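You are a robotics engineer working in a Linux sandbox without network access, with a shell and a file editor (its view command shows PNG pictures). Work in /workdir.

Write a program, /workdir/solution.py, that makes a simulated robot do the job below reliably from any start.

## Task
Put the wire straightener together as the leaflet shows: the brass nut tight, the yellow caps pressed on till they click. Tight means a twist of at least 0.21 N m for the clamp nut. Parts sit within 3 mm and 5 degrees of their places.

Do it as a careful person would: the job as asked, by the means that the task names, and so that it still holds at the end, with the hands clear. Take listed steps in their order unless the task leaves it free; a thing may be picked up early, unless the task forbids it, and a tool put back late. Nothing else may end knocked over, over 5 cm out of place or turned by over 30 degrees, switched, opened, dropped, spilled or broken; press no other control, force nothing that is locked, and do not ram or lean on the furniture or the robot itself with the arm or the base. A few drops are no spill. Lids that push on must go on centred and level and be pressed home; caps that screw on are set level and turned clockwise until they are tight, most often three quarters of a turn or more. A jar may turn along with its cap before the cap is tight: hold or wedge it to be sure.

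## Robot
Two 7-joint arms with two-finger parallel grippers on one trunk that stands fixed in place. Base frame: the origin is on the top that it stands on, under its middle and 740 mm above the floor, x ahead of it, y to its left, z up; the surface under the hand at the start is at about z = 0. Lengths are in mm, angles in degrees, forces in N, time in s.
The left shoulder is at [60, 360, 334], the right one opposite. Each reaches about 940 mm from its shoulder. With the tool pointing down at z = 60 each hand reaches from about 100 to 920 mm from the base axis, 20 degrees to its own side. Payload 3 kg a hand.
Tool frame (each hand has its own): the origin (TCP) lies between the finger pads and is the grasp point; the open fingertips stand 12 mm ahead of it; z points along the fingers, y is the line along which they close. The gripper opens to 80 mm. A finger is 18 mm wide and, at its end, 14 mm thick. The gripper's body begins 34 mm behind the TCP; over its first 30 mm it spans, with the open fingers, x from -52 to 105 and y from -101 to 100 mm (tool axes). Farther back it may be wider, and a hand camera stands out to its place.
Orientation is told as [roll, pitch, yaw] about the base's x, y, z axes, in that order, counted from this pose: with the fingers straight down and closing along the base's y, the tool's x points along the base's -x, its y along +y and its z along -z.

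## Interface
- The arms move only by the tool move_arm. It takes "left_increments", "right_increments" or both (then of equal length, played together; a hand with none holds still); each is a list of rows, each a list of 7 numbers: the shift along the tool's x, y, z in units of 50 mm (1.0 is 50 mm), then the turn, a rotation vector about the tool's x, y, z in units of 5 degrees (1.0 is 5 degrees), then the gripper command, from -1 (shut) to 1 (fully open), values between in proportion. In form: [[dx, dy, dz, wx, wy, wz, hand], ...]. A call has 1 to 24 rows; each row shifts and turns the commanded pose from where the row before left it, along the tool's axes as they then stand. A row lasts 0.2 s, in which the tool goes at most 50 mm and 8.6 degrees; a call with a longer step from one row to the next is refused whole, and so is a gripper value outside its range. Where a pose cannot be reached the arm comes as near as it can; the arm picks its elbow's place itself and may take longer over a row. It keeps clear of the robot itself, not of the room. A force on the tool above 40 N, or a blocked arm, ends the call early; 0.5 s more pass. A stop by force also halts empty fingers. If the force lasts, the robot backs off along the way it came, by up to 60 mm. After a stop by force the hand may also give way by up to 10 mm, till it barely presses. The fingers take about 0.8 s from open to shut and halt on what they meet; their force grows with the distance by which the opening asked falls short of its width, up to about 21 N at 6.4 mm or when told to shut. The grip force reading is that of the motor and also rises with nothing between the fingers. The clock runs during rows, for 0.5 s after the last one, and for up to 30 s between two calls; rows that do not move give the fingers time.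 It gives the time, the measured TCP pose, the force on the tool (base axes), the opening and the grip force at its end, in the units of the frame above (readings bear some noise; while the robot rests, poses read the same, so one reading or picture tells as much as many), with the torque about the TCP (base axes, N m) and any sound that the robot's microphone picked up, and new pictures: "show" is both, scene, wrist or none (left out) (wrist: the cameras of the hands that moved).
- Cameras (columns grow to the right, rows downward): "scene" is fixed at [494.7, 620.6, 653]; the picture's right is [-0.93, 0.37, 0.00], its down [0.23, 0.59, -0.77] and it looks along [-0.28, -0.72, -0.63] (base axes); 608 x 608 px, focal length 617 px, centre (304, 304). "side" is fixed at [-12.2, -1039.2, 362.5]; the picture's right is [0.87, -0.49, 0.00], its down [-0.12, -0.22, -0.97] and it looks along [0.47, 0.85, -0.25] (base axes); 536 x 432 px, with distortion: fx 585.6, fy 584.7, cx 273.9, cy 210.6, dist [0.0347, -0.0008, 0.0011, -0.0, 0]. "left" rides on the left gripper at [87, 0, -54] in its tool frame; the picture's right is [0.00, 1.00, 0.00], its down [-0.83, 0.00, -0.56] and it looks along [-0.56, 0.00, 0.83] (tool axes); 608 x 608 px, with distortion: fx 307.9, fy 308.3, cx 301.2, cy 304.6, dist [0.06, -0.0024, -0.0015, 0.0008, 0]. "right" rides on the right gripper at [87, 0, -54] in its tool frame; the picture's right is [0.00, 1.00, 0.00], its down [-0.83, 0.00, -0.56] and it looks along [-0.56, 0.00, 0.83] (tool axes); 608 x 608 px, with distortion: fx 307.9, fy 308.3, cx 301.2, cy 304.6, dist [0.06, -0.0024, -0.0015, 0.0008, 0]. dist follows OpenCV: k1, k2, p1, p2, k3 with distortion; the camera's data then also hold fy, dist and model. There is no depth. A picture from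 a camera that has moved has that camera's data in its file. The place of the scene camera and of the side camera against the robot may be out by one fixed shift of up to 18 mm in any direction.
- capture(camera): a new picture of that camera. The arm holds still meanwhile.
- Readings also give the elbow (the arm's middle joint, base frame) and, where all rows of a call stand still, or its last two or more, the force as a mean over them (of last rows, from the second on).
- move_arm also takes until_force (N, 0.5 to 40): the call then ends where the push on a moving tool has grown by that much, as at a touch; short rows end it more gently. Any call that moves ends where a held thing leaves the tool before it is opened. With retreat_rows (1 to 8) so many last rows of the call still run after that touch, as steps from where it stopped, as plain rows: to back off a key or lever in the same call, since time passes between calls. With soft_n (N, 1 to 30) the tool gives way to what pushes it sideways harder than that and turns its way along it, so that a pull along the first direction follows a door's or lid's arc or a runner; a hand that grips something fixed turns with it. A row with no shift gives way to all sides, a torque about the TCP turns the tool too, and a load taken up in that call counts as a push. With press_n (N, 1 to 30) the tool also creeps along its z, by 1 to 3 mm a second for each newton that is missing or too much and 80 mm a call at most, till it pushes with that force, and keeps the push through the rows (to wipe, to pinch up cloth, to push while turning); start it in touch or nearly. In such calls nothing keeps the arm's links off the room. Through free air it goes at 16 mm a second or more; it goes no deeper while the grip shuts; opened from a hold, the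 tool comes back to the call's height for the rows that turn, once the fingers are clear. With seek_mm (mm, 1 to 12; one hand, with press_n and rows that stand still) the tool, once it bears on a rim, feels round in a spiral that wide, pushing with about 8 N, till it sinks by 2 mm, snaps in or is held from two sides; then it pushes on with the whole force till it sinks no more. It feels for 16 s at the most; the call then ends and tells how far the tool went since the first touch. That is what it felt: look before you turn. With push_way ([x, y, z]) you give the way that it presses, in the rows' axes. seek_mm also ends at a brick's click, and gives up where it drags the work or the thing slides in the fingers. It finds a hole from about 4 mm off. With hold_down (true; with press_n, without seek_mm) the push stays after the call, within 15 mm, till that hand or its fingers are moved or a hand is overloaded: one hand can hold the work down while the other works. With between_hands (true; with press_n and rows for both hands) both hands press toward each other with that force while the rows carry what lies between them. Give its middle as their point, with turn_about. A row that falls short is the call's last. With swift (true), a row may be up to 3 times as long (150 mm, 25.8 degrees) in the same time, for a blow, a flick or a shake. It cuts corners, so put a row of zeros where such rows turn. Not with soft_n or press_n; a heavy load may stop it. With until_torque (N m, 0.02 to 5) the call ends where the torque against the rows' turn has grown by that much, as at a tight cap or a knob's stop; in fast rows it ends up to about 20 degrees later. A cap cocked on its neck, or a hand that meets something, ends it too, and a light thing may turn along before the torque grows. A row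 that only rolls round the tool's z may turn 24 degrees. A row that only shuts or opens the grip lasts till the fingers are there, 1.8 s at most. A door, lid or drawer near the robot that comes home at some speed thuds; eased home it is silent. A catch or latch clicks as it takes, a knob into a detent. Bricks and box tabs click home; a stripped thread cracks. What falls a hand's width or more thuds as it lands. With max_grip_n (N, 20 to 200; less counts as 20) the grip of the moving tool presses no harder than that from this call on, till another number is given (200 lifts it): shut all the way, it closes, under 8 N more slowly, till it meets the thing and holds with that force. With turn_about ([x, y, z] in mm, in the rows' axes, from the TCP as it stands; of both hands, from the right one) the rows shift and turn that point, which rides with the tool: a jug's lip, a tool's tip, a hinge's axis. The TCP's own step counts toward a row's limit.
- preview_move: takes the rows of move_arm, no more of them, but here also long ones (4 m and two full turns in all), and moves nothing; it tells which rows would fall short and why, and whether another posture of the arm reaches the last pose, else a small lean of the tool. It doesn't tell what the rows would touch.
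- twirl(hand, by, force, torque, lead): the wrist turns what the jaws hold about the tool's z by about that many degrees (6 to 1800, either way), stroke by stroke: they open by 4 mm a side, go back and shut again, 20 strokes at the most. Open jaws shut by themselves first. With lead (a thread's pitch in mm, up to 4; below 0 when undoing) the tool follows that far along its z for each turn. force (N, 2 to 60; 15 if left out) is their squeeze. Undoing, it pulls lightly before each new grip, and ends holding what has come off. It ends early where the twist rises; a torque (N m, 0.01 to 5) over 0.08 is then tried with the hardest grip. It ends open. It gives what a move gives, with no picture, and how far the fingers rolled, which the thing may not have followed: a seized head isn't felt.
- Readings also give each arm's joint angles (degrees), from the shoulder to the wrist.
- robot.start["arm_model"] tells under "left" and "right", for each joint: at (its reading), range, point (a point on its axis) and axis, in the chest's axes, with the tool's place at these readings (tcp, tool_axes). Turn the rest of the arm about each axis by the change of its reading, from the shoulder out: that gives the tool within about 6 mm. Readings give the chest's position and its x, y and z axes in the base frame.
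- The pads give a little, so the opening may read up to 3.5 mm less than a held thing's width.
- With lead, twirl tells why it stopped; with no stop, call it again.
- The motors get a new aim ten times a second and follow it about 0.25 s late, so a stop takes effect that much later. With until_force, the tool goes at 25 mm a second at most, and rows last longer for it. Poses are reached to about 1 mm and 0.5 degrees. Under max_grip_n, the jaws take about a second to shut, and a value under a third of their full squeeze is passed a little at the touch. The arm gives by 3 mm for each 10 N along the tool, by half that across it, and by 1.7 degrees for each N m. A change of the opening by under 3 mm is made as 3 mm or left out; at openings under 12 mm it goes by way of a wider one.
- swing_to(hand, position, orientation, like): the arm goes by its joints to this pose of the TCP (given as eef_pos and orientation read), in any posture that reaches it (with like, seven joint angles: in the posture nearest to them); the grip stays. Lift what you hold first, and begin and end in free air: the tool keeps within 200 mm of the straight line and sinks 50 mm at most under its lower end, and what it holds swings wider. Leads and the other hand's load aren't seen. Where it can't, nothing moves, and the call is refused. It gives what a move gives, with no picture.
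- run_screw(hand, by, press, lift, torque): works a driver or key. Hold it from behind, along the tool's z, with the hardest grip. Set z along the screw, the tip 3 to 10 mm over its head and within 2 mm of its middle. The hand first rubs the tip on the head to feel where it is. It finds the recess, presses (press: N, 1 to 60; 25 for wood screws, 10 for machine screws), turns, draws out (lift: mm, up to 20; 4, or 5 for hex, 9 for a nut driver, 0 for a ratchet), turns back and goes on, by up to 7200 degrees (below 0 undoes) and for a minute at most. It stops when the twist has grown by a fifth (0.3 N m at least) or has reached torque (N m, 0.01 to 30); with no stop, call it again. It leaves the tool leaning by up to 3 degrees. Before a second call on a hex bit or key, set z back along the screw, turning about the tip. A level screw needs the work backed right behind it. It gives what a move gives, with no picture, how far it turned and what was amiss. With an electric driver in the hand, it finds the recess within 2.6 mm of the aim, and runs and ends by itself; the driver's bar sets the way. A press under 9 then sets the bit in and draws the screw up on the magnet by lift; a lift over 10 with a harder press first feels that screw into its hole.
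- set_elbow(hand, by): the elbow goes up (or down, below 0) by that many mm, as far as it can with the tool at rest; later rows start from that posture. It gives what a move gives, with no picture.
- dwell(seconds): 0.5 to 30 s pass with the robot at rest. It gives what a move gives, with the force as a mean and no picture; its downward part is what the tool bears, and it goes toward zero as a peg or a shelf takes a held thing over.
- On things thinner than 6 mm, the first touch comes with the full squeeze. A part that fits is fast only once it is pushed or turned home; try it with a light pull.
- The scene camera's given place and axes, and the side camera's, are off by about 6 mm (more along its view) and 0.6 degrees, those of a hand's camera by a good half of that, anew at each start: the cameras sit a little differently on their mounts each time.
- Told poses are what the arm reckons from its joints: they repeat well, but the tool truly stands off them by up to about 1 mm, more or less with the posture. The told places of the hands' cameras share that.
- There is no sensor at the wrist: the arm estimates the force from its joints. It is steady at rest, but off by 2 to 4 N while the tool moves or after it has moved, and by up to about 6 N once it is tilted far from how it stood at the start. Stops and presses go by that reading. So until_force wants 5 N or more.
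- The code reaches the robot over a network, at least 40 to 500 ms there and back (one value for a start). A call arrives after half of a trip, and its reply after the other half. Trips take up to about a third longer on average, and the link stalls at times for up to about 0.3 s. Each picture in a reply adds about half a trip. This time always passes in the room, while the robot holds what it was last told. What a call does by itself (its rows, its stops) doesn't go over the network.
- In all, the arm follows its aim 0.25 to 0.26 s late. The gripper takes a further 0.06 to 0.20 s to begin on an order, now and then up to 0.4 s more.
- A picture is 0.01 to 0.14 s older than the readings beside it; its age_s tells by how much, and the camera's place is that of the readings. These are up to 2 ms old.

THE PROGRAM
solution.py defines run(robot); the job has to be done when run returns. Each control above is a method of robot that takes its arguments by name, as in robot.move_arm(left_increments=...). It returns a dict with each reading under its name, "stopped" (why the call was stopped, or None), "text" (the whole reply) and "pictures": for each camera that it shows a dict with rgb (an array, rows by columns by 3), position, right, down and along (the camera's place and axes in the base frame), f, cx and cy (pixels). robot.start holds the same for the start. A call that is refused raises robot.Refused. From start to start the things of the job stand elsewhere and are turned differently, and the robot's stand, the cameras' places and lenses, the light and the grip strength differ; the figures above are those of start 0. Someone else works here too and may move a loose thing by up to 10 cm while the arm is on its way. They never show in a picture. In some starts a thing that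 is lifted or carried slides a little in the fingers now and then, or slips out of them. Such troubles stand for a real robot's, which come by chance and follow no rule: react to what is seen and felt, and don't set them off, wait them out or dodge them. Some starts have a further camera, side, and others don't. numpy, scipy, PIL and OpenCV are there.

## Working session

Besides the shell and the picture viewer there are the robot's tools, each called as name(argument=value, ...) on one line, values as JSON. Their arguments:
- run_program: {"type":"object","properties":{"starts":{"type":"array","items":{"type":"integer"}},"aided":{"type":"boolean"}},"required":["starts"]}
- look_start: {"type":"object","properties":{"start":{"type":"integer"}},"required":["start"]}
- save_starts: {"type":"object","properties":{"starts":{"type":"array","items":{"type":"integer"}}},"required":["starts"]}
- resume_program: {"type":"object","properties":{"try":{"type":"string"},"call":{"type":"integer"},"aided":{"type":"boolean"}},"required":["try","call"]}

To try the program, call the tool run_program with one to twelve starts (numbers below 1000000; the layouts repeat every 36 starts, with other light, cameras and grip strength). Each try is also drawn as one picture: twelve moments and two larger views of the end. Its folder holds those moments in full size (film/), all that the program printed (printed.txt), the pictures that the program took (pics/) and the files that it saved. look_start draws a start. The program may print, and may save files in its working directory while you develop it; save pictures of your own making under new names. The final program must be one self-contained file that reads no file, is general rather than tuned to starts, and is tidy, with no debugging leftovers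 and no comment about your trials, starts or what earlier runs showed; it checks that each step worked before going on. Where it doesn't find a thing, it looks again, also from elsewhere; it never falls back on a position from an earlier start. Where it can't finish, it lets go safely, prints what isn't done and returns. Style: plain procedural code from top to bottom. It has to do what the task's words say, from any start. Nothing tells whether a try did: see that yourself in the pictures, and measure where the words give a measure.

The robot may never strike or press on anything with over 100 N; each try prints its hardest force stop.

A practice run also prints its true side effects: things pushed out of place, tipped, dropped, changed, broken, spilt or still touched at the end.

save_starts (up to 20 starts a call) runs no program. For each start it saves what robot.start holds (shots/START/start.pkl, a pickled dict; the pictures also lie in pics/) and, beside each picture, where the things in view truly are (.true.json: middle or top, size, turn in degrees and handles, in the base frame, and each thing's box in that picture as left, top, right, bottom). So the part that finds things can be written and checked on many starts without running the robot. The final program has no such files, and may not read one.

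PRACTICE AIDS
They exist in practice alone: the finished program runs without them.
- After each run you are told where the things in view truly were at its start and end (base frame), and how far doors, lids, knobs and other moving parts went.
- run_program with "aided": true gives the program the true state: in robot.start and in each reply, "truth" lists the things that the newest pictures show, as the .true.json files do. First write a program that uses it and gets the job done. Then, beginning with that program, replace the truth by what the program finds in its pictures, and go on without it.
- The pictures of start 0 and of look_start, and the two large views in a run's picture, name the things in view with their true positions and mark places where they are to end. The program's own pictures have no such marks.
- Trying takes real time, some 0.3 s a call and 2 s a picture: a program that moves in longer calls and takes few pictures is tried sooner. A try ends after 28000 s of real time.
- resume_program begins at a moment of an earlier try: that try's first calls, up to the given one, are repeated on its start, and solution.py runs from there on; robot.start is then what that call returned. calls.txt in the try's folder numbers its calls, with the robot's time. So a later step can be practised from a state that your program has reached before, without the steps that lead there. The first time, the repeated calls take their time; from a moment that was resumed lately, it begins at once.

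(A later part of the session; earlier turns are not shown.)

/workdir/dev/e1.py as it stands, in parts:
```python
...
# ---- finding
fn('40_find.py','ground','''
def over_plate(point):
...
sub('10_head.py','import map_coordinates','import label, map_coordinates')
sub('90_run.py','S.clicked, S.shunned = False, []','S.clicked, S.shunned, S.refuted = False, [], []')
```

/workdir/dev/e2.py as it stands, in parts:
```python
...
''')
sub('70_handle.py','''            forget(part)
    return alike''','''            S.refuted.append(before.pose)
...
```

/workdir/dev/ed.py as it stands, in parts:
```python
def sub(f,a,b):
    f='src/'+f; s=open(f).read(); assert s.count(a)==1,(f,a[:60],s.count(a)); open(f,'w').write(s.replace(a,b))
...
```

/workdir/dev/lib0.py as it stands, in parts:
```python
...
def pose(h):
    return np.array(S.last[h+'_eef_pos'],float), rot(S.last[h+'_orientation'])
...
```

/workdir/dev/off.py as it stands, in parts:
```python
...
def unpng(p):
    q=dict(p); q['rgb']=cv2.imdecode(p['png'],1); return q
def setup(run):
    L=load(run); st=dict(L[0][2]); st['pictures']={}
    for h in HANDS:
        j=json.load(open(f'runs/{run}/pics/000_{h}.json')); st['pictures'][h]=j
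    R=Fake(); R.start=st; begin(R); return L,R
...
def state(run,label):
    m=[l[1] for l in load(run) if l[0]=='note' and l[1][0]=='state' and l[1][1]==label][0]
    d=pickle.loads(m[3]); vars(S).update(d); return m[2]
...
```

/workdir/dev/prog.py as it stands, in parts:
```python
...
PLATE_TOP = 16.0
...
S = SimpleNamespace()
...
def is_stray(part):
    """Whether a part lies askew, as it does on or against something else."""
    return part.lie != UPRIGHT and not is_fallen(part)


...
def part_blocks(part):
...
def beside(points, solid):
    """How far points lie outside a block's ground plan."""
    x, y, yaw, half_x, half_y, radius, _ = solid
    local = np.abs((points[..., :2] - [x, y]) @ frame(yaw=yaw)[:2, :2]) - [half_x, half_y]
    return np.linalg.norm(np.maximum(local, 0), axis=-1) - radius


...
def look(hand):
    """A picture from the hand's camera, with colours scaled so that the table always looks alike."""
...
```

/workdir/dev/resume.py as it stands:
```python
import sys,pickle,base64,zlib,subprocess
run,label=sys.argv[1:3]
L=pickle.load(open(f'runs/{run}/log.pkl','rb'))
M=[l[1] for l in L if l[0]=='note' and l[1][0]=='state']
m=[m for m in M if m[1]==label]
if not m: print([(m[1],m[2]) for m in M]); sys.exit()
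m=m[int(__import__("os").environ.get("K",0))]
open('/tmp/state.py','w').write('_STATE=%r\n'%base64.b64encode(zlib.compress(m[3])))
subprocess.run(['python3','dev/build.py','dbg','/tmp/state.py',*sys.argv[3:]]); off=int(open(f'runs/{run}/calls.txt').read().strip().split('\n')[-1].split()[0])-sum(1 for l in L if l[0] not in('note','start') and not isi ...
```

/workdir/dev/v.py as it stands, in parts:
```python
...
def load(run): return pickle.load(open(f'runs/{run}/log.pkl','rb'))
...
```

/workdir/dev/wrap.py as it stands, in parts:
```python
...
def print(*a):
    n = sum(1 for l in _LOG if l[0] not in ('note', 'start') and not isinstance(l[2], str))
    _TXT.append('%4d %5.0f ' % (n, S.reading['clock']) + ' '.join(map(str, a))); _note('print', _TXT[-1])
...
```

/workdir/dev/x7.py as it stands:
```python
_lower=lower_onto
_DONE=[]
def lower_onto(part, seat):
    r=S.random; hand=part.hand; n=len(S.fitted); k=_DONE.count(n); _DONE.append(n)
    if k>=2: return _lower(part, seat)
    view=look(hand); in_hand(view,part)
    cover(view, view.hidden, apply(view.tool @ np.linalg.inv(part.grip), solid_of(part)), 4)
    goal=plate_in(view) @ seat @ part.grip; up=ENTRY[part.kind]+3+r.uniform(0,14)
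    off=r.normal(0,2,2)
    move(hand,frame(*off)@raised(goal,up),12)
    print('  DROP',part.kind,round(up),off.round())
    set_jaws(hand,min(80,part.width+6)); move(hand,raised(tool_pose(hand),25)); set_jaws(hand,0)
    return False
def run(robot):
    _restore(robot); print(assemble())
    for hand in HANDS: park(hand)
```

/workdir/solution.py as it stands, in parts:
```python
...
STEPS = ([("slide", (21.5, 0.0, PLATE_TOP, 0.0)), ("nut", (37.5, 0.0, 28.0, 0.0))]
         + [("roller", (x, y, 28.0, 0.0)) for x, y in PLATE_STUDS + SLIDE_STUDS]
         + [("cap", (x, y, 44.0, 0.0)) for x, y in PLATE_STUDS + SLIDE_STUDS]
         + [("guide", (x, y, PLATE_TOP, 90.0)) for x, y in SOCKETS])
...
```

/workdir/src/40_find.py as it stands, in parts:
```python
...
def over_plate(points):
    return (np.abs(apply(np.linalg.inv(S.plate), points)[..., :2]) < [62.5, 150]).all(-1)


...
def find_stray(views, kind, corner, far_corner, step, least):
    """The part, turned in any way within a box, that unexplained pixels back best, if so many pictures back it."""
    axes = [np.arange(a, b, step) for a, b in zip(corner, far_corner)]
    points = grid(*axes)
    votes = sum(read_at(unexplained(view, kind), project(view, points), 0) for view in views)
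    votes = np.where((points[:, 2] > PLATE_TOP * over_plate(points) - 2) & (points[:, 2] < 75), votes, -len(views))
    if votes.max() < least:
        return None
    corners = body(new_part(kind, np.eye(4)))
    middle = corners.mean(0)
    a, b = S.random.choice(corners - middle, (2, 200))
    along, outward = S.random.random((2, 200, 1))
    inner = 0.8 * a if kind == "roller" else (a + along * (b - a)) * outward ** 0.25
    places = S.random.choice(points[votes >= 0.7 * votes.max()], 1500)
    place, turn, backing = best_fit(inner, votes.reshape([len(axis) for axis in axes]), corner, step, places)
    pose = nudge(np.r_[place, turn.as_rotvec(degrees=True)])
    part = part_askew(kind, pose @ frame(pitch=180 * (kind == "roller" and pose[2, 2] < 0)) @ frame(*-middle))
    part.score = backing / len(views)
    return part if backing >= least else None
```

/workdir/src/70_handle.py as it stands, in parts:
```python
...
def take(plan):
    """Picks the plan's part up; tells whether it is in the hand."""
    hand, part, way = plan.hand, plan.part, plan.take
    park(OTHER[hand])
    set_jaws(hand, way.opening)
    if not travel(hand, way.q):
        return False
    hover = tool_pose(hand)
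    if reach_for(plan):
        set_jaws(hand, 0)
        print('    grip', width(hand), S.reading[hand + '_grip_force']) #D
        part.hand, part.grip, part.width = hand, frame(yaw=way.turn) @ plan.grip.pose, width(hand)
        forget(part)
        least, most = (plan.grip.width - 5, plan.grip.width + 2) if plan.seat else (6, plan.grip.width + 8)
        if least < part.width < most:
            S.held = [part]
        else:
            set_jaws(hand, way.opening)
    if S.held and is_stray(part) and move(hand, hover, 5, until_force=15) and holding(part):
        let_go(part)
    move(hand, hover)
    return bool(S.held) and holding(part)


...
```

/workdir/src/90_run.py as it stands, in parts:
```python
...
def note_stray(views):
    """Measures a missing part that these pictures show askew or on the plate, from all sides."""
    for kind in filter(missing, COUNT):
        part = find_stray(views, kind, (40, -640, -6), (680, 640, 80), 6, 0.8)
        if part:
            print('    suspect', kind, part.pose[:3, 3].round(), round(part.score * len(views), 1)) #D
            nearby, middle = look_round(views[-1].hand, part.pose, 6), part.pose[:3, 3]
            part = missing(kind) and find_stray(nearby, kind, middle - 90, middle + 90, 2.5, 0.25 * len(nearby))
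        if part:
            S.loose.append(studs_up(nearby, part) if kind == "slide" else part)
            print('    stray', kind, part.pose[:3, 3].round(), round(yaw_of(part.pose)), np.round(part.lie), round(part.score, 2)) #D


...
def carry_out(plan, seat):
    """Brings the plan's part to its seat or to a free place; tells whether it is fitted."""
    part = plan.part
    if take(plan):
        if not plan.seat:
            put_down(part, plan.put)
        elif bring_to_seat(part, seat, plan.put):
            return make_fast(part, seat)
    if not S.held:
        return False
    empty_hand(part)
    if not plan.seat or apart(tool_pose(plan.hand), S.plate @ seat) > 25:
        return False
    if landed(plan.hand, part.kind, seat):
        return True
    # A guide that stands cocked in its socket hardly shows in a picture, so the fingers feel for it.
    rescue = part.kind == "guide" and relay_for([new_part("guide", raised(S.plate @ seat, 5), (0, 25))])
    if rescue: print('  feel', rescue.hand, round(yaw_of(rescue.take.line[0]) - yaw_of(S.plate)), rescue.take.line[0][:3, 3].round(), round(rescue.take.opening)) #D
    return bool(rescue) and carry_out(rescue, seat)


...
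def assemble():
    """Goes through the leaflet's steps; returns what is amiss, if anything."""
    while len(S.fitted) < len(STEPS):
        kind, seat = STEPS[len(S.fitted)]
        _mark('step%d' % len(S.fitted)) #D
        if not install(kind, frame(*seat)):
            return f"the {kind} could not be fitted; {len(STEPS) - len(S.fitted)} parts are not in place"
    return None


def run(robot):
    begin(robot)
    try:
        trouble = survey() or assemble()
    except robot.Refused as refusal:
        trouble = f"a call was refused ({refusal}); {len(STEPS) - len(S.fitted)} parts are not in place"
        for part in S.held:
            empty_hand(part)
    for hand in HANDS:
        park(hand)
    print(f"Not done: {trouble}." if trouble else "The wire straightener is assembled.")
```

```bash
cd /workdir && grep -h "stray guide" runs/03[3-5]_*/dbg.txt runs/046_*/dbg.txt runs/05*/dbg.txt | awk '{print $NF}' | sort -n | tr '\n' ' '; cat > /tmp/e9.py <<'EOF'
import sys; sys.path.insert(0,'dev')
from ed import sub, fn
sub('90_run.py','''    rescue = part.kind == "guide" and''','''    S.whim = 0.0
    rescue = part.kind == "guide" and''')
sub('40_find.py','''    votes = np.where((points[:, 2] > PLATE_TOP * over_plate(points) - 2) & (points[:, 2] < 75), votes, -len(views))
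''','''    floor = PLATE_TOP * over_plate(points)
    for solid in [solid for part in S.fitted for solid in part_blocks(part)]:
        floor = np.maximum(floor, solid[6] * (beside(points, solid) < 0))
    votes = np.where((points[:, 2] > floor - 2) & (points[:, 2] < 75), votes, -len(views))
''')
EOF
python3 /tmp/e9.py; python3 dev/build.py; cat > dev/t44.py <<'EOF'
from off import *
import re
def go(run,parent=None):
    txt=open(f'runs/{run}/dbg.txt').read().splitlines()
    L,R=setup(parent or run)
    if parent: state(parent,'step12')
    L=load(run); n=0; V={}; st={}
    cur=None
    for name,kw,r in L[1:]:
        if name=='note':
            if kw[0]=='state': cur=kw[3]
            continue
        if isinstance(r,str): continue
        n+=1
        if name=='capture': V[n]=(kw,r,S.reading,cur)
        elif 'left_eef_pos' in r: S.reading=r
    k=0
    for i,l in enumerate(txt):
        if 'suspect guide' in l and k<2:
            k+=1; c=int(l.split()[0]); c2=int(txt[i+1].split()[0])
            def vs(cs):
                out=[]
                for j in cs:
                    kw,r,rd,cur=V[j]
                    if cur: vars(S).update({a:b for a,b in pickle.loads(cur).items() if a!='reading'})
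                    S.reading=rd; R.capture=lambda camera,r=r:{'pictures':{camera:unpng(r['pictures'][camera])}}
                    out.append(look(kw['camera']))
                return out
            A=vs([j for j in V if j<=c][-7:]); B=vs([j for j in V if c<j<=c2])
            p=find_stray(A,'guide',(40,-640,-6),(680,640,80),6,0.8)
            m=np.array([float(x) for x in re.findall(r'-?\d+\.',l.split('[')[1].split(']')[0])])
            q=find_stray(B,'guide',m-90,m+90,2.5,0)
            print(run,c,'was',l[11:].strip(),'|',txt[i+2][11:].strip()[:60],'\n     now',p and (p.pose[:3,3].round(),round(p.score*len(A),1)),q and (q.pose[:3,3].round(),round(q.score,2)))
for r in ('046_start78','051_start76','051_start72','052_start57','052_start74','052_start77'): go(r)
go('053_start57','046_start57')
EOF
OMP_NUM_THREADS=1 python3 dev/t44.py
```

```text
0.26 0.26 0.26 0.26 0.29 0.29 0.3 0.32 0.33 0.33 0.55 0.63 154 191 204 214 229 378 577 856 1236 046_start78 633 was suspect guide [263. 131.  17.] 2.4 | stray guide [256. 123.  17.] 64 [ 9. 90.] 0.26 
     now (array([259., 115.,  39.]), np.float64(1.8)) (array([268.,  98.,  32.]), np.float64(0.22))
051_start76 579 was suspect guide [312. -99.  18.] 1.4 | stray guide [ 390. -163.   -0.] -91 [-62.  91.] 0.26 
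     now (array([ 321., -145.,   42.]), np.float64(0.9)) (array([ 390., -167.,   -1.]), np.float64(0.26))
051_start76 652 was suspect guide [ 307. -155.   26.] 1.7 | looked round 6 {'guide': 1} 
     now (array([ 316., -153.,   41.]), np.float64(1.2)) (array([ 323., -147.,   37.]), np.float64(0.14))
051_start72 723 was suspect guide [306. -66.  13.] 2.2 | stray guide [303. -71.  15.] -103 [66. 93.] 0.33 
     now (array([303., -66.,  21.]), np.float64(1.5)) (array([303., -67.,  18.]), np.float64(0.22))
052_start57 1054 was suspect guide [310. 138.  17.] 1.3 | stray guide [312. 163.  19.] 91 [-62.  99.] 0.26 
     now (array([308.,  48.,  17.]), np.float64(1.3)) (array([323., 143.,  35.]), np.float64(0.17))
052_start57 1143 was suspect guide [301.  61.  19.] 2.3 | plan guide (0, 0) right 38 [320. -59.   0.] lean 0 w 16 40 z 
     now (array([321., -59.,  -1.]), np.float64(2.4)) (array([307.,  51.,  17.]), np.float64(0.24))
052_start74 792 was suspect guide [300. -38.  17.] 1.9 | stray guide [313.  20.  13.] 104 [110.  61.] 0.3 
     now (array([305., -46.,  18.]), np.float64(1.6)) (array([309., -50.,  12.]), np.float64(0.26))
052_start77 1041 was suspect guide [302.  48.  23.] 1.6 | stray guide [309.  83.  14.] -102 [57. 95.] 0.32 
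     now (array([309., -82.,  26.]), np.float64(1.1)) (array([317.,  54.,  31.]), np.float64(0.17))
053_start57 77 was suspect guide [306. 184.  17.] 3.3 | stray guide [310. 129.  19.] -64 [178.  99.] 0.29 
     now (array([310., 169.,  39.]), np.float64(1.5)) (array([316., 151.,  35.]), np.float64(0.22))
053_start57 169 was suspect guide [321.  58.  16.] 5.3 | stray guide [321.  65.  19.] 87 [-168.   89.] 0.63 
     now (array([322.,  58.,  16.]), np.float64(3.7)) (array([323.,  63.,  16.]), np.float64(0.59))
```

```bash
cd /workdir && python3 - <<'EOF'
import sys; sys.path.insert(0,'dev')
from ed import sub, fn
sub('90_run.py','0.25 * len(nearby)','0.3 * len(nearby)')
EOF
sed -i 's/off=r.normal(0,2,2)/off=r.normal(0,1.2,2)/' dev/x7.py; python3 dev/resume.py 046_start77 step12 dev/x7.py
```

```text
call 490
```

resume_program(try="046_start77", call=490)

```text
start 77: the program ran to its end; ended at 2206 s after 1054 calls; force stops 1, the hardest at 40 N; side effects: none; picture: runs/054_start77/film.png
truly, at the start (base frame, mm): roller slide middle [593.0, -212.0, 19.0], turned 122.0 degrees; grooved roller middle [117.0, 193.0, 8.0], turned 177.0 degrees; grooved roller middle [360.0, 397.0, 8.0], turned 165.0 degrees; grooved roller middle [342.0, 248.0, 8.0], turned 1.0 degrees; grooved roller middle [419.0, 122.0, 8.0], turned 62.0 degrees; grooved roller middle [416.0, 56.0, 8.0], turned -81.0 degrees; wire guide middle [197.0, 161.0, 17.0], turned 160.0 degrees; wire guide middle [286.0, 327.0, 17.0], turned 106.0 degrees; clamp nut middle [226.0, -58.0, 18.0], turned 149.0 degrees; stud cap middle [105.0, -177.0, 8.0], turned 144.0 degrees; stud cap middle [245.0, -308.0, 8.0], turned -148.0 degrees; stud cap middle [390.0, -425.0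, 8.0], turned 166.0 degrees; stud cap middle [319.0, -207.0, 8.0], turned -154.0 degrees; stud cap middle [410.0, -33.0, 8.0], turned -27.0 degrees; leaflet middle [606.0, 92.0, 133.0], turned -79.0 degrees; leaflet middle [921.0, 50.0, 133.0], turned 90.0 degrees
truly, at the end (base frame, mm): roller slide middle [344.0, 50.0, 35.0], turned -90.0 degrees; grooved roller middle [327.0, 82.0, 36.0], turned -94.0 degrees; grooved roller middle [327.0, 18.0, 36.0], turned 165.0 degrees; grooved roller middle [291.0, -14.0, 36.0], turned 1.0 degrees; grooved roller middle [291.0, 50.0, 36.0], turned 48.0 degrees; grooved roller middle [291.0, 114.0, 36.0], turned 23.0 degrees; wire guide middle [440.0, -39.0, 17.0], turned -60.0 degrees; wire guide middle [307.0, -68.0, 38.0], turned -90.0 degrees; clamp nut middle [360.0, 50.0, 46.0], turned 78.0 degrees; stud cap middle [327.0, 18.0, 52.0], turned 144.0 degrees; stud cap middle [291.0, 114.0, 52.0], turned -58.0 degrees; stud cap middle [327.0, 82.0, 52.0], turned -89.0 degrees; stud cap middle [291.0, 50.0, 52.0], turned -155.0 degrees; stud cap middle [291.0, -14.0, 52.0], turned 32.0 degrees
1051  2199 the guide could not be fitted; 2 parts are not in place real 1041 s, cpu 73 s
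```

```bash
cd /workdir && grep -v -E "plate |relocate|in hand|looked round|stopped in row" runs/054_start77/dbg.txt | cut -c1-140 | head -70
```

```text
   0   818   plan guide (0, 0) right 26 [197. 160.   0.] lean 0 w 28 52 z 30 
   8   832     grip 27.2 44.2
  13   838   DROP guide 28 [1. 2.]
  18   844   LOST guide [309. -69. 107.] 0.0
  22   847     seen guide 0.09 [-0.1 -0.2 -4.7]
  22   847   feel left -90 [309. -68.  43.] 52
  32   869     grip 27.2 44.0
  37   881     put -5.2 0.0
  52   899     found guide (0, 90) [448. -52.   0.] -60 0.74
  52   899   plan guide (0, 0) right 48 [285. 327.   0.] lean 0 w 16 40 z 30 
  64   917     grip 15.1 44.1
  73   929   DROP guide 19 [1. 0.]
  78   935   LOST guide [309. -68. 108.] 0.0
  82   939     seen guide 0.21 [ 0.   0.1 -9.2]
  82   939   feel left -90 [309. -68.  43.] 52
  92   960     grip 40.1 44.4
 126  1001     suspect guide [310. -58.  27.] 2.3
 156  1038   plan guide (0, 90) left 185 [448. -52.   0.] lean 0 w 34 58 z 14 [200. -60.]
 169  1061     grip 33.2 43.7
 179  1076     put 0.2 -0.1
 220  1124     found guide (0, 90) [200. -60.   0.] 120 0.83
 220  1124   plan guide (0, 90) right 290 [200. -60.   0.] lean 32 w 28 52 z 17 [440. -48.]
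 235  1149     grip 27.2 44.2
 249  1172     put 1.7 -0.1
 293  1223     found guide (0, 0) [440. -43.   0.] 91 0.6
 293  1223   plan guide (0, 0) right 31 [440. -43.   0.] lean 0 w 28 52 z 30 
 303  1238     grip 27.2 44.3
 319  1260     put 0.3 0.1
 361  1309     found guide (0, 0) [440. -40.   0.] 61 0.61
 361  1309   plan guide (0, 0) right 54 [440. -40.   0.] lean 0 w 16 40 z 30 
 373  1327     grip 15.1 44.2
 394  1356     put 0.0 0.1
 438  1408     found guide (0, 0) [440. -40.   0.] 89 0.55
 438  1408   plan guide (0, 0) right 60 [440. -40.   0.] lean 0 w 28 52 z 30 
 448  1423     grip 27.2 44.3
 466  1446     put -0.2 0.1
 510  1498     found guide (0, 0) [440. -40.   0.] -28 0.63
 510  1498   plan guide (0, 0) right 72 [440. -40.   0.] lean 0 w 28 52 z 30 
 517  1509     grip 27.2 44.2
 538  1538     put 0.5 -0.1
 582  1590     found guide (0, 0) [440. -40.   0.] 1 0.71
 582  1590   plan guide (0, 0) left 75 [440. -40.   0.] lean 0 w 16 40 z 30 
 594  1608     grip 15.1 43.9
 621  1646     put 0.6 -0.5
 665  1698     found guide (0, 0) [440. -39.   0.] 31 0.6
 665  1698   plan guide (0, 0) right 70 [440. -39.   0.] lean 0 w 16 40 z 30 
 677  1716     grip 15.1 44.0
 700  1748     put -0.4 0.1
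 745  1802     found guide (0, 0) [439. -40.   0.] 61 0.57
 745  1802   plan guide (0, 0) left 43 [439. -40.   0.] lean 0 w 16 40 z 30 
 759  1823     grip 15.1 44.1
 778  1849     put -0.1 0.3
 821  1899     found guide (0, 0) [439. -41.   0.] 3 0.56
 821  1899   plan guide (0, 0) right 40 [439. -41.   0.] lean 0 w 16 40 z 30 
 833  1918     grip 15.1 44.3
 851  1942     put 0.1 0.1
 895  1995     found guide (0, 0) [439. -39.   0.] 61 0.66
 895  1995   plan guide (0, 0) left 35 [439. -39.   0.] lean 0 w 16 40 z 30 
 907  2014     grip 15.1 44.0
 927  2041     put -0.0 -0.4
 969  2090     found guide (0, 0) [440. -40.   0.] 2 0.62
 969  2090   plan guide (0, 0) left 50 [440. -40.   0.] lean 0 w 28 52 z 30 
 981  2109     grip 27.2 43.6
1005  2143     put -0.1 0.0
1051  2199     found guide (0, 0) [440. -39.   0.] 119 0.55
1051  2199 the guide could not be fitted; 2 parts are not in place
```

```bash
cd /workdir && python3 - <<'EOF'
import sys; sys.path.insert(0,'dev')
from ed import sub, fn
sub('70_handle.py','''        least, most = (plan.grip.width - 5, plan.grip.width + 2) if plan.seat else (6, plan.grip.width + 8)
        if least < part.width < most:''','''        least, most = (plan.grip.width - 5, plan.grip.width + 2) if plan.seat else (6, plan.grip.width + 8)
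        if least < part.width < (way.opening - 2 if is_stray(part) else most):''')
EOF
python3 dev/resume.py 046_start77 step12 dev/x7.py
```

```text
call 490
```

resume_program(try="046_start77", call=490)

```text
start 77: the program ran to its end; ended at 1280 s after 323 calls; force stops 0; side effects: none; picture: runs/055_start77/film.png
truly, at the start (base frame, mm): roller slide middle [593.0, -212.0, 19.0], turned 122.0 degrees; grooved roller middle [117.0, 193.0, 8.0], turned 177.0 degrees; grooved roller middle [360.0, 397.0, 8.0], turned 165.0 degrees; grooved roller middle [342.0, 248.0, 8.0], turned 1.0 degrees; grooved roller middle [419.0, 122.0, 8.0], turned 62.0 degrees; grooved roller middle [416.0, 56.0, 8.0], turned -81.0 degrees; wire guide middle [197.0, 161.0, 17.0], turned 160.0 degrees; wire guide middle [286.0, 327.0, 17.0], turned 106.0 degrees; clamp nut middle [226.0, -58.0, 18.0], turned 149.0 degrees; stud cap middle [105.0, -177.0, 8.0], turned 144.0 degrees; stud cap middle [245.0, -308.0, 8.0], turned -148.0 degrees; stud cap middle [390.0, -425.0, 8.0], turned 166.0 degrees; stud cap middle [319.0, -207.0, 8.0], turned -154.0 degrees; stud cap middle [410.0, -33.0, 8.0], turned -27.0 degrees; leaflet middle [606.0, 92.0, 133.0], turned -79.0 degrees; leaflet middle [921.0, 50.0, 133.0], turned 90.0 degrees
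truly, at the end (base frame, mm): roller slide middle [344.0, 50.0, 35.0], turned -90.0 degrees; grooved roller middle [327.0, 82.0, 36.0], turned -94.0 degrees; grooved roller middle [327.0, 18.0, 36.0], turned 165.0 degrees; grooved roller middle [291.0, -14.0, 36.0], turned 1.0 degrees; grooved roller middle [291.0, 50.0, 36.0], turned 48.0 degrees; grooved roller middle [291.0, 114.0, 36.0], turned 23.0 degrees; wire guide middle [309.0, 168.0, 33.0], turned -90.0 degrees; wire guide middle [309.0, -68.0, 33.0], turned -89.0 degrees; clamp nut middle [360.0, 50.0, 46.0], turned 78.0 degrees; stud cap middle [327.0, 18.0, 52.0], turned 144.0 degrees; stud cap middle [291.0, 114.0, 52.0], turned -58.0 degrees; stud cap middle [327.0, 82.0, 52.0], turned -89.0 degrees; stud cap middle [291.0, 50.0, 52.0], turned -155.0 degrees; stud cap middle [291.0, -14.0, 52.0], turned 32.0 degrees
 319  1274 None real 332 s, cpu 34 s
```

```bash
cd /workdir && grep -v -E "plate |relocate|in hand|looked round" runs/055_start77/dbg.txt | cut -c1-120 | head -60
```

```text
   0   818   plan guide (0, 0) right 26 [197. 160.   0.] lean 0 w 28 52 z 30 
   8   832     grip 27.2 43.8
  13   837   DROP guide 28 [1. 2.]
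  18   843   LOST guide [309. -68. 108.] 0.0
  22   846     seen guide 0.11 [-0.   0.   0.3]
  22   846   feel left -90 [309. -68.  43.] 52
  32   867     grip 0.0 33.8
  47   885     found guide (0, 90) [ 316. -118.    0.] -178 0.68
  47   885   plan guide (0, 0) right 48 [285. 327.   0.] lean 0 w 16 40 z 30 
  59   902     grip 15.1 43.8
  68   915   DROP guide 19 [1. 0.]
  73   921   LOST guide [309. -67. 109.] 0.0
  77   925     seen guide 0.31 [ 0.3  0.  -0.8]
  77   925   feel left -90 [309. -68.  43.] 52
  86   943     grip 28.1 44.1
  91   954       ! stopped in row 4 (left hand): the force on the tool changed by as much as was asked; the commanded po
  91   954     put 4.9 0.0
 106   973     found guide (0, 0) [439. -39.   0.] 120 0.63
 106   973   plan guide (0, 0) left 50 [439. -39.   0.] lean 0 w 28 52 z 30 
 118   992     grip 27.2 44.7
 126  1001     rest [-0.3  0.5 -0.1] [-1.2, 2.1, 6.4]
 130  1005     seen guide 0.55 [ 0.  -0.4 -0. ]
 130  1005   plan guide (0, 90) left 167 [ 316. -118.    0.] lean 0 w 34 58 z 14 [440. -40.]
 137  1015     grip 33.2 44.3
 143  1025       ! stopped in row 7 (left hand): the force on the tool changed by as much as was asked; the commanded po
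 143  1025     put 0.0 -0.6
 155  1038     found guide (0, 90) [439. -40.   0.] -119 0.72
 155  1038   plan guide (0, 90) right 229 [439. -40.   0.] lean 32 w 28 52 z 17 [440. -48.]
 169  1060     grip 27.2 43.9
 179  1077       ! stopped in row 5 (right hand): the force on the tool changed by as much as was asked; the commanded p
 179  1077     put 0.7 -0.2
 192  1092     found guide (0, 0) [439. -43.   0.] 89 0.59
 192  1092   plan guide (0, 0) right 39 [439. -43.   0.] lean 0 w 16 40 z 30 
 199  1101     grip 15.1 43.8
 208  1113   DROP guide 24 [-1. -1.]
 213  1119   LOST guide [308. 169. 107.] 0.0
 217  1122     seen guide 0.25 [-0.2 -0.  -1. ]
 217  1122   feel right 90 [309. 168.  43.] 52
 224  1139     grip 28.1 44.3
 231  1152       ! stopped in row 4 (right hand): the force on the tool changed by as much as was asked; the commanded p
 231  1152     put 3.8 0.0
 243  1166     found guide (0, 0) [442. -39.   0.] 0 0.69
 243  1166   plan guide (0, 0) right 53 [442. -39.   0.] lean 0 w 16 40 z 30 
 253  1180     grip 15.1 44.3
 260  1189   DROP guide 27 [-2.  1.]
 265  1195   LOST guide [309. 167. 108.] 0.0
 269  1199     seen guide 0.18 [-0.  -0.   8.4]
 269  1199   feel right 90 [309. 168.  43.] 52
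 276  1216     grip 28.1 44.0
 283  1229       ! stopped in row 9 (right hand): the force on the tool changed by as much as was asked; the commanded p
 283  1229     put -4.7 0.0
 295  1243     found guide (0, 0) [442. -40.   0.] 0 0.67
 295  1243   plan guide (0, 0) right 54 [442. -40.   0.] lean 0 w 16 40 z 30 
 305  1257     grip 15.1 44.3
 315  1270     rest [0.1 0.4 0.4] [2.8, 0.1, 7.2]
 319  1274     seen guide 0.59 [-0.4 -0.1 -0.3]
 319  1274 None
```

```bash
cd /workdir && python3 - <<'EOF'
import sys; sys.path.insert(0,'dev')
from ed import sub, fn
sub('90_run.py','''f"the {kind} could not be fitted; {len(STEPS) - len(S.fitted)} parts are not in place"''','''f"the {kind} could not be fitted"''')
sub('90_run.py','''f"a call was refused ({refusal}); {len(STEPS) - len(S.fitted)} parts are not in place"''','''f"a call was refused ({refusal})"''')
sub('90_run.py','''    print(f"Not done: {trouble}." if trouble else "The wire straightener is assembled.")''','''    left_over = ", ".join(kind for kind, _ in STEPS[len(S.fitted):])
    print(f"Not done: {trouble}. Still to fit: {left_over}." if trouble else "The wire straightener is assembled.")''')
sub('70_handle.py','''    """Picks the plan's part up; tells whether it is in the hand."""''','''    """Picks the plan's part up, but lets go of one that is stuck; tells whether it is in the hand."""''')
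EOF
python3 dev/build.py && rm -rf dev/src_056 && cp -r src dev/src_056 && awk 'length>120{print FILENAME": "FNR": "length}' solution.py; grep -n -E "print|#D|open\(|_mark|truth|import " solution.py; grep -n "#" solution.py | grep -v "# ----" | cut -c1-140; python3 - <<'EOF'
import ast,collections,builtins
src=open('/workdir/solution.py').read(); t=ast.parse(src)
c=collections.Counter(n.name for n in t.body if isinstance(n,ast.FunctionDef))
print('dups',[k for k,v in c.items() if v>1])
names=collections.Counter(n.id for n in ast.walk(t) if isinstance(n,ast.Name))
print('unused fn',[k for k in c if names[k]==0])
glob=set(c)|set(dir(builtins))|{x.id for n in t.body if isinstance(n,ast.Assign) for tt in n.targets for x in ast.walk(tt) if isinstance(x,ast.Name)}|{(a.asname or a.name) for n in t.body if isinstance(n,(ast.Import,ast.ImportFrom)) for a in n.names}
for n in t.body:
    if isinstance(n,ast.FunctionDef):
        st={x.id for x in ast.walk(n) if isinstance(x,ast.Name) and isinstance(x.ctx,ast.Store)}
        loc=st|{a.arg for x in ast.walk(n) if isinstance(x,ast.arguments) for a in x.args+[y for y in (x.vararg,x.kwarg) if y]}|{x.name for x in ast.walk(n) if isinstance(x,(ast.FunctionDef,ast.ExceptHandler))}
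        ld={x.id for x in ast.walk(n) if isinstance(x,ast.Name) and isinstance(x.ctx,ast.Load)}
        if ld-loc-glob: print(n.name,'undefined',ld-loc-glob)
        un=(st|{a.arg for a in n.args.args})-ld-{'_'}
        if un: print(n.name,'unused',un)
EOF
sed -n '/^def all_found/,$p' solution.py
```

```text
6:from types import SimpleNamespace
8:import cv2
9:import numpy as np
10:from scipy.ndimage import map_coordinates
11:from scipy.optimize import least_squares
12:from scipy.spatial.distance import cdist
13:from scipy.spatial.transform import Rotation
1765:    print(f"Not done: {trouble}. Still to fit: {left_over}." if trouble else "The wire straightener is assembled.")
19:# The plate's frame lies on the table under its middle, y along it, x toward the slide's pins.
27:# A part's frame lies in the middle of its underside.
32:# How a part can lie: its turn about its own axis, and how far its top has then tipped toward +x.
37:# The leaflet's steps: each part's seat in the plate's frame as x, y, z and yaw.
628:# Convex outlines, each with the colour that is stronger inside it than outside and the least step at its edge.
647:# Round marks that show only on a face turned to the camera: the face's frame, radius, colour and least step.
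1029:# Poses of the left tool as x, y, z, yaw and pitch; the right one's are mirrored.
1457:# How far above its seat a part first meets the plate's fittings, and how far above it comes to rest.
1702:    # A guide that stands cocked in its socket hardly shows in a picture, so the fingers feel for it.
dups []
unused fn ['run']
lathed undefined {'at'}
plate_in unused {'share'}
def all_found():
    return not any(map(missing, COUNT))


def look_round(hand, place, least=0):
    """Takes stock round a place: from so many sides nearby, or from higher up till no part is missing."""
    views = []
    for wrist, tilt in ((-45, 0), (45, 0), (-135, 0), (-135, 30), (-45, 30), (45, 30)):
        for eye in (hand, OTHER[hand]):
            wanted = len(views) < least if least else not all_found()
            view = wanted and look_at(eye, place, 150 if least else 250, wrist, tilt)
            if view:
                hand = eye
                take_stock(view)
                views.append(view)
                break
    return views


def note_stray(views):
    """Measures a missing part that these pictures show askew or on the plate, from all sides."""
    for kind in filter(missing, COUNT):
        part = find_stray(views, kind, (40, -640, -6), (680, 640, 80), 6, 0.8)
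        if part:
            nearby, middle = look_round(views[-1].hand, part.pose, 6), part.pose[:3, 3]
            part = missing(kind) and find_stray(nearby, kind, middle - 90, middle + 90, 2.5, 0.3 * len(nearby))
        if part:
            S.loose.append(studs_up(nearby, part) if kind == "slide" else part)


def find_again(hand):
    """Looks for what has been moved or has fallen, and at each such part from two sides."""
    known, view = list(S.loose), look(hand)
    take_stock(view)
    views = [view] + look_round(hand, view.tool)
    for part in [p for p in S.loose if all(p is not k for k in known)]:
        views += look_round(hand, part.pose, 2)
    note_stray(views)
    S.refuted = []


def search(kind):
    """Looks all over the table and the plate for a part of this kind."""
    views = []
    for hand in HANDS:
        views += sweep(hand, SWEEP + WIDER_SWEEP, lambda: not missing(kind))
    if missing(kind):
        note_stray(views + look_round(HANDS[0], S.plate))


def empty_hand(part):
    """Frees the hand after a mishap; what is still in it is put on a free place or, failing that, set down below."""
    hand = part.hand
    play(hand, np.zeros((4, 6)))
    part.width = max(width(hand), 10)
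    if not set_aside(part):
        if holding(part):
            move(hand, raised(tool_pose(hand), 12 - tool_pose(hand)[2, 3]), 4, until_force=6)
        let_go(part)
        set_jaws(hand, 60)


def carry_out(plan, seat):
    """Brings the plan's part to its seat or to a free place; tells whether it is fitted."""
    part = plan.part
    if take(plan):
        if not plan.seat:
            put_down(part, plan.put)
        elif bring_to_seat(part, seat, plan.put):
            return make_fast(part, seat)
    if not S.held:
        return False
    empty_hand(part)
    if not plan.seat or apart(tool_pose(plan.hand), S.plate @ seat) > 25:
        return False
    if landed(plan.hand, part.kind, seat):
        return True
    # A guide that stands cocked in its socket hardly shows in a picture, so the fingers feel for it.
    S.whim = 0.0
    rescue = part.kind == "guide" and relay_for([new_part("guide", raised(S.plate @ seat, 5), (0, 25))])
    return bool(rescue) and carry_out(rescue, seat)


def install(kind, seat):
    """Fits a part of this kind on its seat, moving or turning it first where that is needed; tells whether it did."""
    S.shunned, S.wariness = [], 2.0
    for attempt in range(14):
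        S.whim = min(15.0 * attempt, 60.0)
        if not any(part.kind == kind for part in S.loose):
            search(kind)
        if not any(part.kind == kind for part in S.loose):
            return False
        plan = make_plan(kind, seat)
        if plan is None:
            if S.wariness <= -2:
                return False
            S.shunned, S.wariness = [], -2.0
            continue
        if carry_out(plan, seat):
            S.fitted.append(new_part(kind, S.plate @ seat))
            return True
        S.loose = [part for part in S.loose if not is_stray(part)]
        if not all_found():
            find_again(plan.hand)
    return False


def begin(robot):
    S.robot, S.reading = robot, robot.start
    S.model = {h: {k: np.array(v) for k, v in robot.start["arm_model"][h].items()} for h in HANDS}
    S.chest = np.array(robot.start["chest position"], float)
    S.opening = {h: 80.0 for h in HANDS}
    S.mount = {h: told_mount(h) for h in HANDS}
    S.tint = {}
    S.random, S.whim, S.wariness = np.random.default_rng(0), 0.0, 2.0
    S.plate = S.leaflet = None
    S.loose, S.held, S.fitted = [], [], []
    S.clicked, S.shunned, S.refuted = False, [], []


def assemble():
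    """Goes through the leaflet's steps; returns what is amiss, if anything."""
    while len(S.fitted) < len(STEPS):
        kind, seat = STEPS[len(S.fitted)]
        if not install(kind, frame(*seat)):
            return f"the {kind} could not be fitted"
    return None


def run(robot):
    begin(robot)
    try:
        trouble = survey() or assemble()
    except robot.Refused as refusal:
        trouble = f"a call was refused ({refusal})"
        for part in S.held:
            empty_hand(part)
    for hand in HANDS:
        park(hand)
    left_over = ", ".join(kind for kind, _ in STEPS[len(S.fitted):])
    print(f"Not done: {trouble}. Still to fit: {left_over}." if trouble else "The wire straightener is assembled.")
```

```bash
cd /workdir && wc -l solution.py src/*.py && cat src/10_head.py src/90_run.py
```

```text
  1765 solution.py
   162 src/10_head.py
   359 src/20_arm.py
   235 src/30_see.py
   272 src/40_find.py
    92 src/50_survey.py
   204 src/60_plan.py
   316 src/70_handle.py
   159 src/90_run.py
  3564 total
"""Assembles the wire straightener in the leaflet's order.

Slide, clamp nut, three rollers on the plate, two on the slide, five caps, two wire guides.
Lengths are in mm and angles in degrees; a pose is a 4 x 4 matrix in the base frame.
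"""
from types import SimpleNamespace

import cv2
import numpy as np
from scipy.ndimage import map_coordinates
from scipy.optimize import least_squares
from scipy.spatial.distance import cdist
from scipy.spatial.transform import Rotation

HANDS = ("left", "right")
OTHER = {"left": "right", "right": "left"}
SIDE = {"left": 1.0, "right": -1.0}

# The plate's frame lies on the table under its middle, y along it, x toward the slide's pins.
PLATE_TOP = 16.0
PLATE_STUDS = [(-31.5, y) for y in (-64.0, 0.0, 64.0)]
SLIDE_STUDS = [(4.5, y) for y in (-32.0, 32.0)]
PINS = [(37.5, y) for y in (-42.0, 0.0, 42.0)]
SOCKETS = [(-13.5, y) for y in (-118.0, 118.0)]
BOLTS = [(x, y) for x in (-48.5, 48.5) for y in (-135.4, 135.4)]

# A part's frame lies in the middle of its underside.
HEIGHT = {"slide": 37.0, "nut": 36.0, "roller": 16.0, "cap": 15.0, "guide": 34.0}
COUNT = {"slide": 1, "nut": 1, "roller": 5, "cap": 5, "guide": 2}
ROUND = ("nut", "roller", "cap")

# How a part can lie: its turn about its own axis, and how far its top has then tipped toward +x.
UPRIGHT, UPTURNED = (0, 0), (0, 180)
FALLEN = {"slide": [], "nut": [(0, 78), UPTURNED], "roller": [(0, 90)], "cap": [(0, 90), UPTURNED],
          "guide": [(0, 90), (90, 90), UPTURNED]}

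# The leaflet's steps: each part's seat in the plate's frame as x, y, z and yaw.
STEPS = ([("slide", (21.5, 0.0, PLATE_TOP, 0.0)), ("nut", (37.5, 0.0, 28.0, 0.0))]
         + [("roller", (x, y, 28.0, 0.0)) for x, y in PLATE_STUDS + SLIDE_STUDS]
         + [("cap", (x, y, 44.0, 0.0)) for x, y in PLATE_STUDS + SLIDE_STUDS]
         + [("guide", (x, y, PLATE_TOP, 90.0)) for x, y in SOCKETS])

LEAFLET_HALF_WIDTH, LEAFLET_DEPTH, LEAFLET_HEIGHT, LEAFLET_RUN = 210.0, 193.0, 265.0, 135.0

S = SimpleNamespace()


# ---------------------------------------------------------------- poses

def frame(x=0.0, y=0.0, z=0.0, yaw=0.0, pitch=0.0, roll=0.0):
    pose = np.eye(4)
    pose[:3, :3] = Rotation.from_euler("xyz", [roll, pitch, yaw], degrees=True).as_matrix()
    pose[:3, 3] = x, y, z
    return pose


DOWN = frame(pitch=180)


def nudge(step):
    """The pose made of a shift and a rotation vector."""
    pose = np.eye(4)
    pose[:3, :3] = Rotation.from_rotvec(step[3:], degrees=True).as_matrix()
    pose[:3, 3] = step[:3]
    return pose


def step_between(a, b):
    """Shift and rotation vector that lead from a to b, in the axes of a."""
    d = np.linalg.inv(a) @ b
    return np.r_[d[:3, 3], Rotation.from_matrix(d[:3, :3]).as_rotvec(degrees=True)]


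def apply(pose, points):
    return points @ pose[:3, :3].T + pose[:3, 3]


def raised(pose, by):
    return frame(z=by) @ pose


def yaw_of(pose):
    return np.degrees(np.arctan2(-pose[0, 1], pose[1, 1]))


def wrap(angle, period=360.0):
    return (angle + period / 2) % period - period / 2


def apart(a, b):
    return np.linalg.norm(a[:2, 3] - b[:2, 3])


def ring(x, y, z, radius, n=32):
    a = np.linspace(0, 2 * np.pi, n, endpoint=False)
    return np.c_[x + radius * np.cos(a), y + radius * np.sin(a), np.full(n, z)]


def grid(*axes):
    return np.stack(np.meshgrid(*axes, indexing="ij"), -1).reshape(-1, len(axes)).astype(float)


def lathed(*rings, at=(0, 0)):
    return np.vstack([ring(*at, z, radius, 48) for z, radius in rings])


# ---------------------------------------------------------------- parts

SOLID = {"slide": grid([-29, 29], [-56, 56], [0, 12]), "nut": lathed((0, 11.25), (20, 15.6), (36, 15.6)),
         "roller": lathed((0, 20), (16, 20)), "cap": lathed((0, 11), (15, 11)),
         "guide": grid([-8, 8], [-14, 14], [0, 34])}


def new_part(kind, pose, lie=UPRIGHT):
    """A part whose pose is a level frame under its middle."""
    return SimpleNamespace(kind=kind, pose=pose, lie=lie, score=0.0)


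def is_fallen(part):
    return part.lie in FALLEN[part.kind]


def is_stray(part):
    """Whether a part lies askew, as it does on or against something else."""
    return part.lie != UPRIGHT and not is_fallen(part)


def own_frame(part):
    """The part's own frame as seen from its pose."""
    turn = frame(pitch=part.lie[1]) @ frame(yaw=part.lie[0])
    corners = apply(turn, SOLID[part.kind])
    low, high = corners.min(0), corners.max(0)
    return frame(*-(low + high)[:2] / 2, -low[2]) @ turn


def solid_of(part):
    return apply(own_frame(part), SOLID[part.kind])


def on_its_side(lie):
    return lie not in (UPRIGHT, UPTURNED)


def turns_of(part):
    """The turns about the vertical after which a part looks the same."""
    if part.kind == "slide":
        return (0,)
    if on_its_side(part.lie):
        return (0, 180) if is_stray(part) else (0,)
    return range(0, 360, 15) if part.kind in ROUND else (0, 180)


def turned_toward(part, pose, target):
    """Of the poses in which a part looks as it does in this one, that which is turned most like the target."""
    return pose @ frame(yaw=min(turns_of(part), key=lambda t: abs(wrap(yaw_of(pose) + t - yaw_of(target)))))


def alike(a, b):
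    """Whether two parts are of one kind and lie in the same way."""
    turn = wrap(yaw_of(turned_toward(a, a.pose, b.pose)) - yaw_of(b.pose))
    return a.kind == b.kind and a.lie == b.lie and abs(turn) < 45



# ---------------------------------------------------------------- the job

def all_found():
    return not any(map(missing, COUNT))


def look_round(hand, place, least=0):
    """Takes stock round a place: from so many sides nearby, or from higher up till no part is missing."""
    views = []
    for wrist, tilt in ((-45, 0), (45, 0), (-135, 0), (-135, 30), (-45, 30), (45, 30)):
        for eye in (hand, OTHER[hand]):
            wanted = len(views) < least if least else not all_found()
            view = wanted and look_at(eye, place, 150 if least else 250, wrist, tilt)
            if view:
                hand = eye
                take_stock(view)
                views.append(view)
                break
    print('    looked round', len(views), {k: missing(k) for k in COUNT if missing(k)}) #D
    return views


def note_stray(views):
    """Measures a missing part that these pictures show askew or on the plate, from all sides."""
    for kind in filter(missing, COUNT):
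        part = find_stray(views, kind, (40, -640, -6), (680, 640, 80), 6, 0.8)
        if part:
            print('    suspect', kind, part.pose[:3, 3].round(), round(part.score * len(views), 1)) #D
            nearby, middle = look_round(views[-1].hand, part.pose, 6), part.pose[:3, 3]
            part = missing(kind) and find_stray(nearby, kind, middle - 90, middle + 90, 2.5, 0.3 * len(nearby))
        if part:
            S.loose.append(studs_up(nearby, part) if kind == "slide" else part)
            print('    stray', kind, part.pose[:3, 3].round(), round(yaw_of(part.pose)), np.round(part.lie), round(part.score, 2)) #D


def find_again(hand):
    """Looks for what has been moved or has fallen, and at each such part from two sides."""
    known, view = list(S.loose), look(hand)
    take_stock(view)
    views = [view] + look_round(hand, view.tool)
    for part in [p for p in S.loose if all(p is not k for k in known)]:
        views += look_round(hand, part.pose, 2)
        print('    found', part.kind, part.lie, part.pose[:3, 3].round(), round(yaw_of(part.pose)), round(part.score, 2)) #D
    note_stray(views)
    S.refuted = []


def search(kind):
    """Looks all over the table and the plate for a part of this kind."""
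    views = []
    for hand in HANDS:
        views += sweep(hand, SWEEP + WIDER_SWEEP, lambda: not missing(kind))
    if missing(kind):
        note_stray(views + look_round(HANDS[0], S.plate))


def empty_hand(part):
    """Frees the hand after a mishap; what is still in it is put on a free place or, failing that, set down below."""
    hand = part.hand
    play(hand, np.zeros((4, 6)))
    part.width = max(width(hand), 10)
    if not set_aside(part):
        if holding(part):
            _mark('trouble') #D
            move(hand, raised(tool_pose(hand), 12 - tool_pose(hand)[2, 3]), 4, until_force=6)
        print('  LOST', part.kind, tool_pose(hand)[:3, 3].round(), width(hand)) #D
        let_go(part)
        set_jaws(hand, 60)
        _mark('lost%d' % sum('LOST' in l for l in _TXT)) #D


def carry_out(plan, seat):
    """Brings the plan's part to its seat or to a free place; tells whether it is fitted."""
    part = plan.part
    if take(plan):
        if not plan.seat:
            put_down(part, plan.put)
        elif bring_to_seat(part, seat, plan.put):
            return make_fast(part, seat)
    if not S.held:
        return False
    empty_hand(part)
    if not plan.seat or apart(tool_pose(plan.hand), S.plate @ seat) > 25:
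        return False
    if landed(plan.hand, part.kind, seat):
        return True
    # A guide that stands cocked in its socket hardly shows in a picture, so the fingers feel for it.
    S.whim = 0.0
    rescue = part.kind == "guide" and relay_for([new_part("guide", raised(S.plate @ seat, 5), (0, 25))])
    if rescue: print('  feel', rescue.hand, round(yaw_of(rescue.take.line[0]) - yaw_of(S.plate)), rescue.take.line[0][:3, 3].round(), round(rescue.take.opening)) #D
    return bool(rescue) and carry_out(rescue, seat)


def install(kind, seat):
    """Fits a part of this kind on its seat, moving or turning it first where that is needed; tells whether it did."""
    S.shunned, S.wariness = [], 2.0
    for attempt in range(14):
        S.whim = min(15.0 * attempt, 60.0)
        if not any(part.kind == kind for part in S.loose):
            search(kind)
        if not any(part.kind == kind for part in S.loose):
            _mark('notfound') #D
            return False
        plan = make_plan(kind, seat)
        if plan is None:
            print('  no plan') #D
            _mark('noplan') #D
            if S.wariness <= -2:
                return False
            S.shunned, S.wariness = [], -2.0
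            continue
        hand, part = plan.hand, plan.part #D
        print('  plan', part.kind, 'stray' if is_stray(part) else part.lie, hand, round(plan.cost), part.pose[:3, 3].round(), 'lean', round(np.degrees(np.arccos(min(1, -plan.grip.pose[2, 2])))), 'w', round(plan.grip.width), round(plan.take.opening), 'z', round(plan.take.line[0][2, 3]), '' if plan.seat else plan.put.line[0][:2, 3].round()) #D
        if carry_out(plan, seat):
            S.fitted.append(new_part(kind, S.plate @ seat))
            return True
        S.loose = [part for part in S.loose if not is_stray(part)]
        if not all_found():
            find_again(plan.hand)
    return False


def begin(robot):
    S.robot, S.reading = robot, robot.start
    S.model = {h: {k: np.array(v) for k, v in robot.start["arm_model"][h].items()} for h in HANDS}
    S.chest = np.array(robot.start["chest position"], float)
    S.opening = {h: 80.0 for h in HANDS}
    S.mount = {h: told_mount(h) for h in HANDS}
    S.tint = {}
    S.random, S.whim, S.wariness = np.random.default_rng(0), 0.0, 2.0
    S.plate = S.leaflet = None
    S.loose, S.held, S.fitted = [], [], []
    S.clicked, S.shunned, S.refuted = False, [], []


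def assemble():
    """Goes through the leaflet's steps; returns what is amiss, if anything."""
    while len(S.fitted) < len(STEPS):
        kind, seat = STEPS[len(S.fitted)]
        _mark('step%d' % len(S.fitted)) #D
        if not install(kind, frame(*seat)):
            return f"the {kind} could not be fitted"
    return None


def run(robot):
    begin(robot)
    try:
        trouble = survey() or assemble()
    except robot.Refused as refusal:
        trouble = f"a call was refused ({refusal})"
        for part in S.held:
            empty_hand(part)
    for hand in HANDS:
        park(hand)
    left_over = ", ".join(kind for kind, _ in STEPS[len(S.fitted):])
    print(f"Not done: {trouble}. Still to fit: {left_over}." if trouble else "The wire straightener is assembled.")
```

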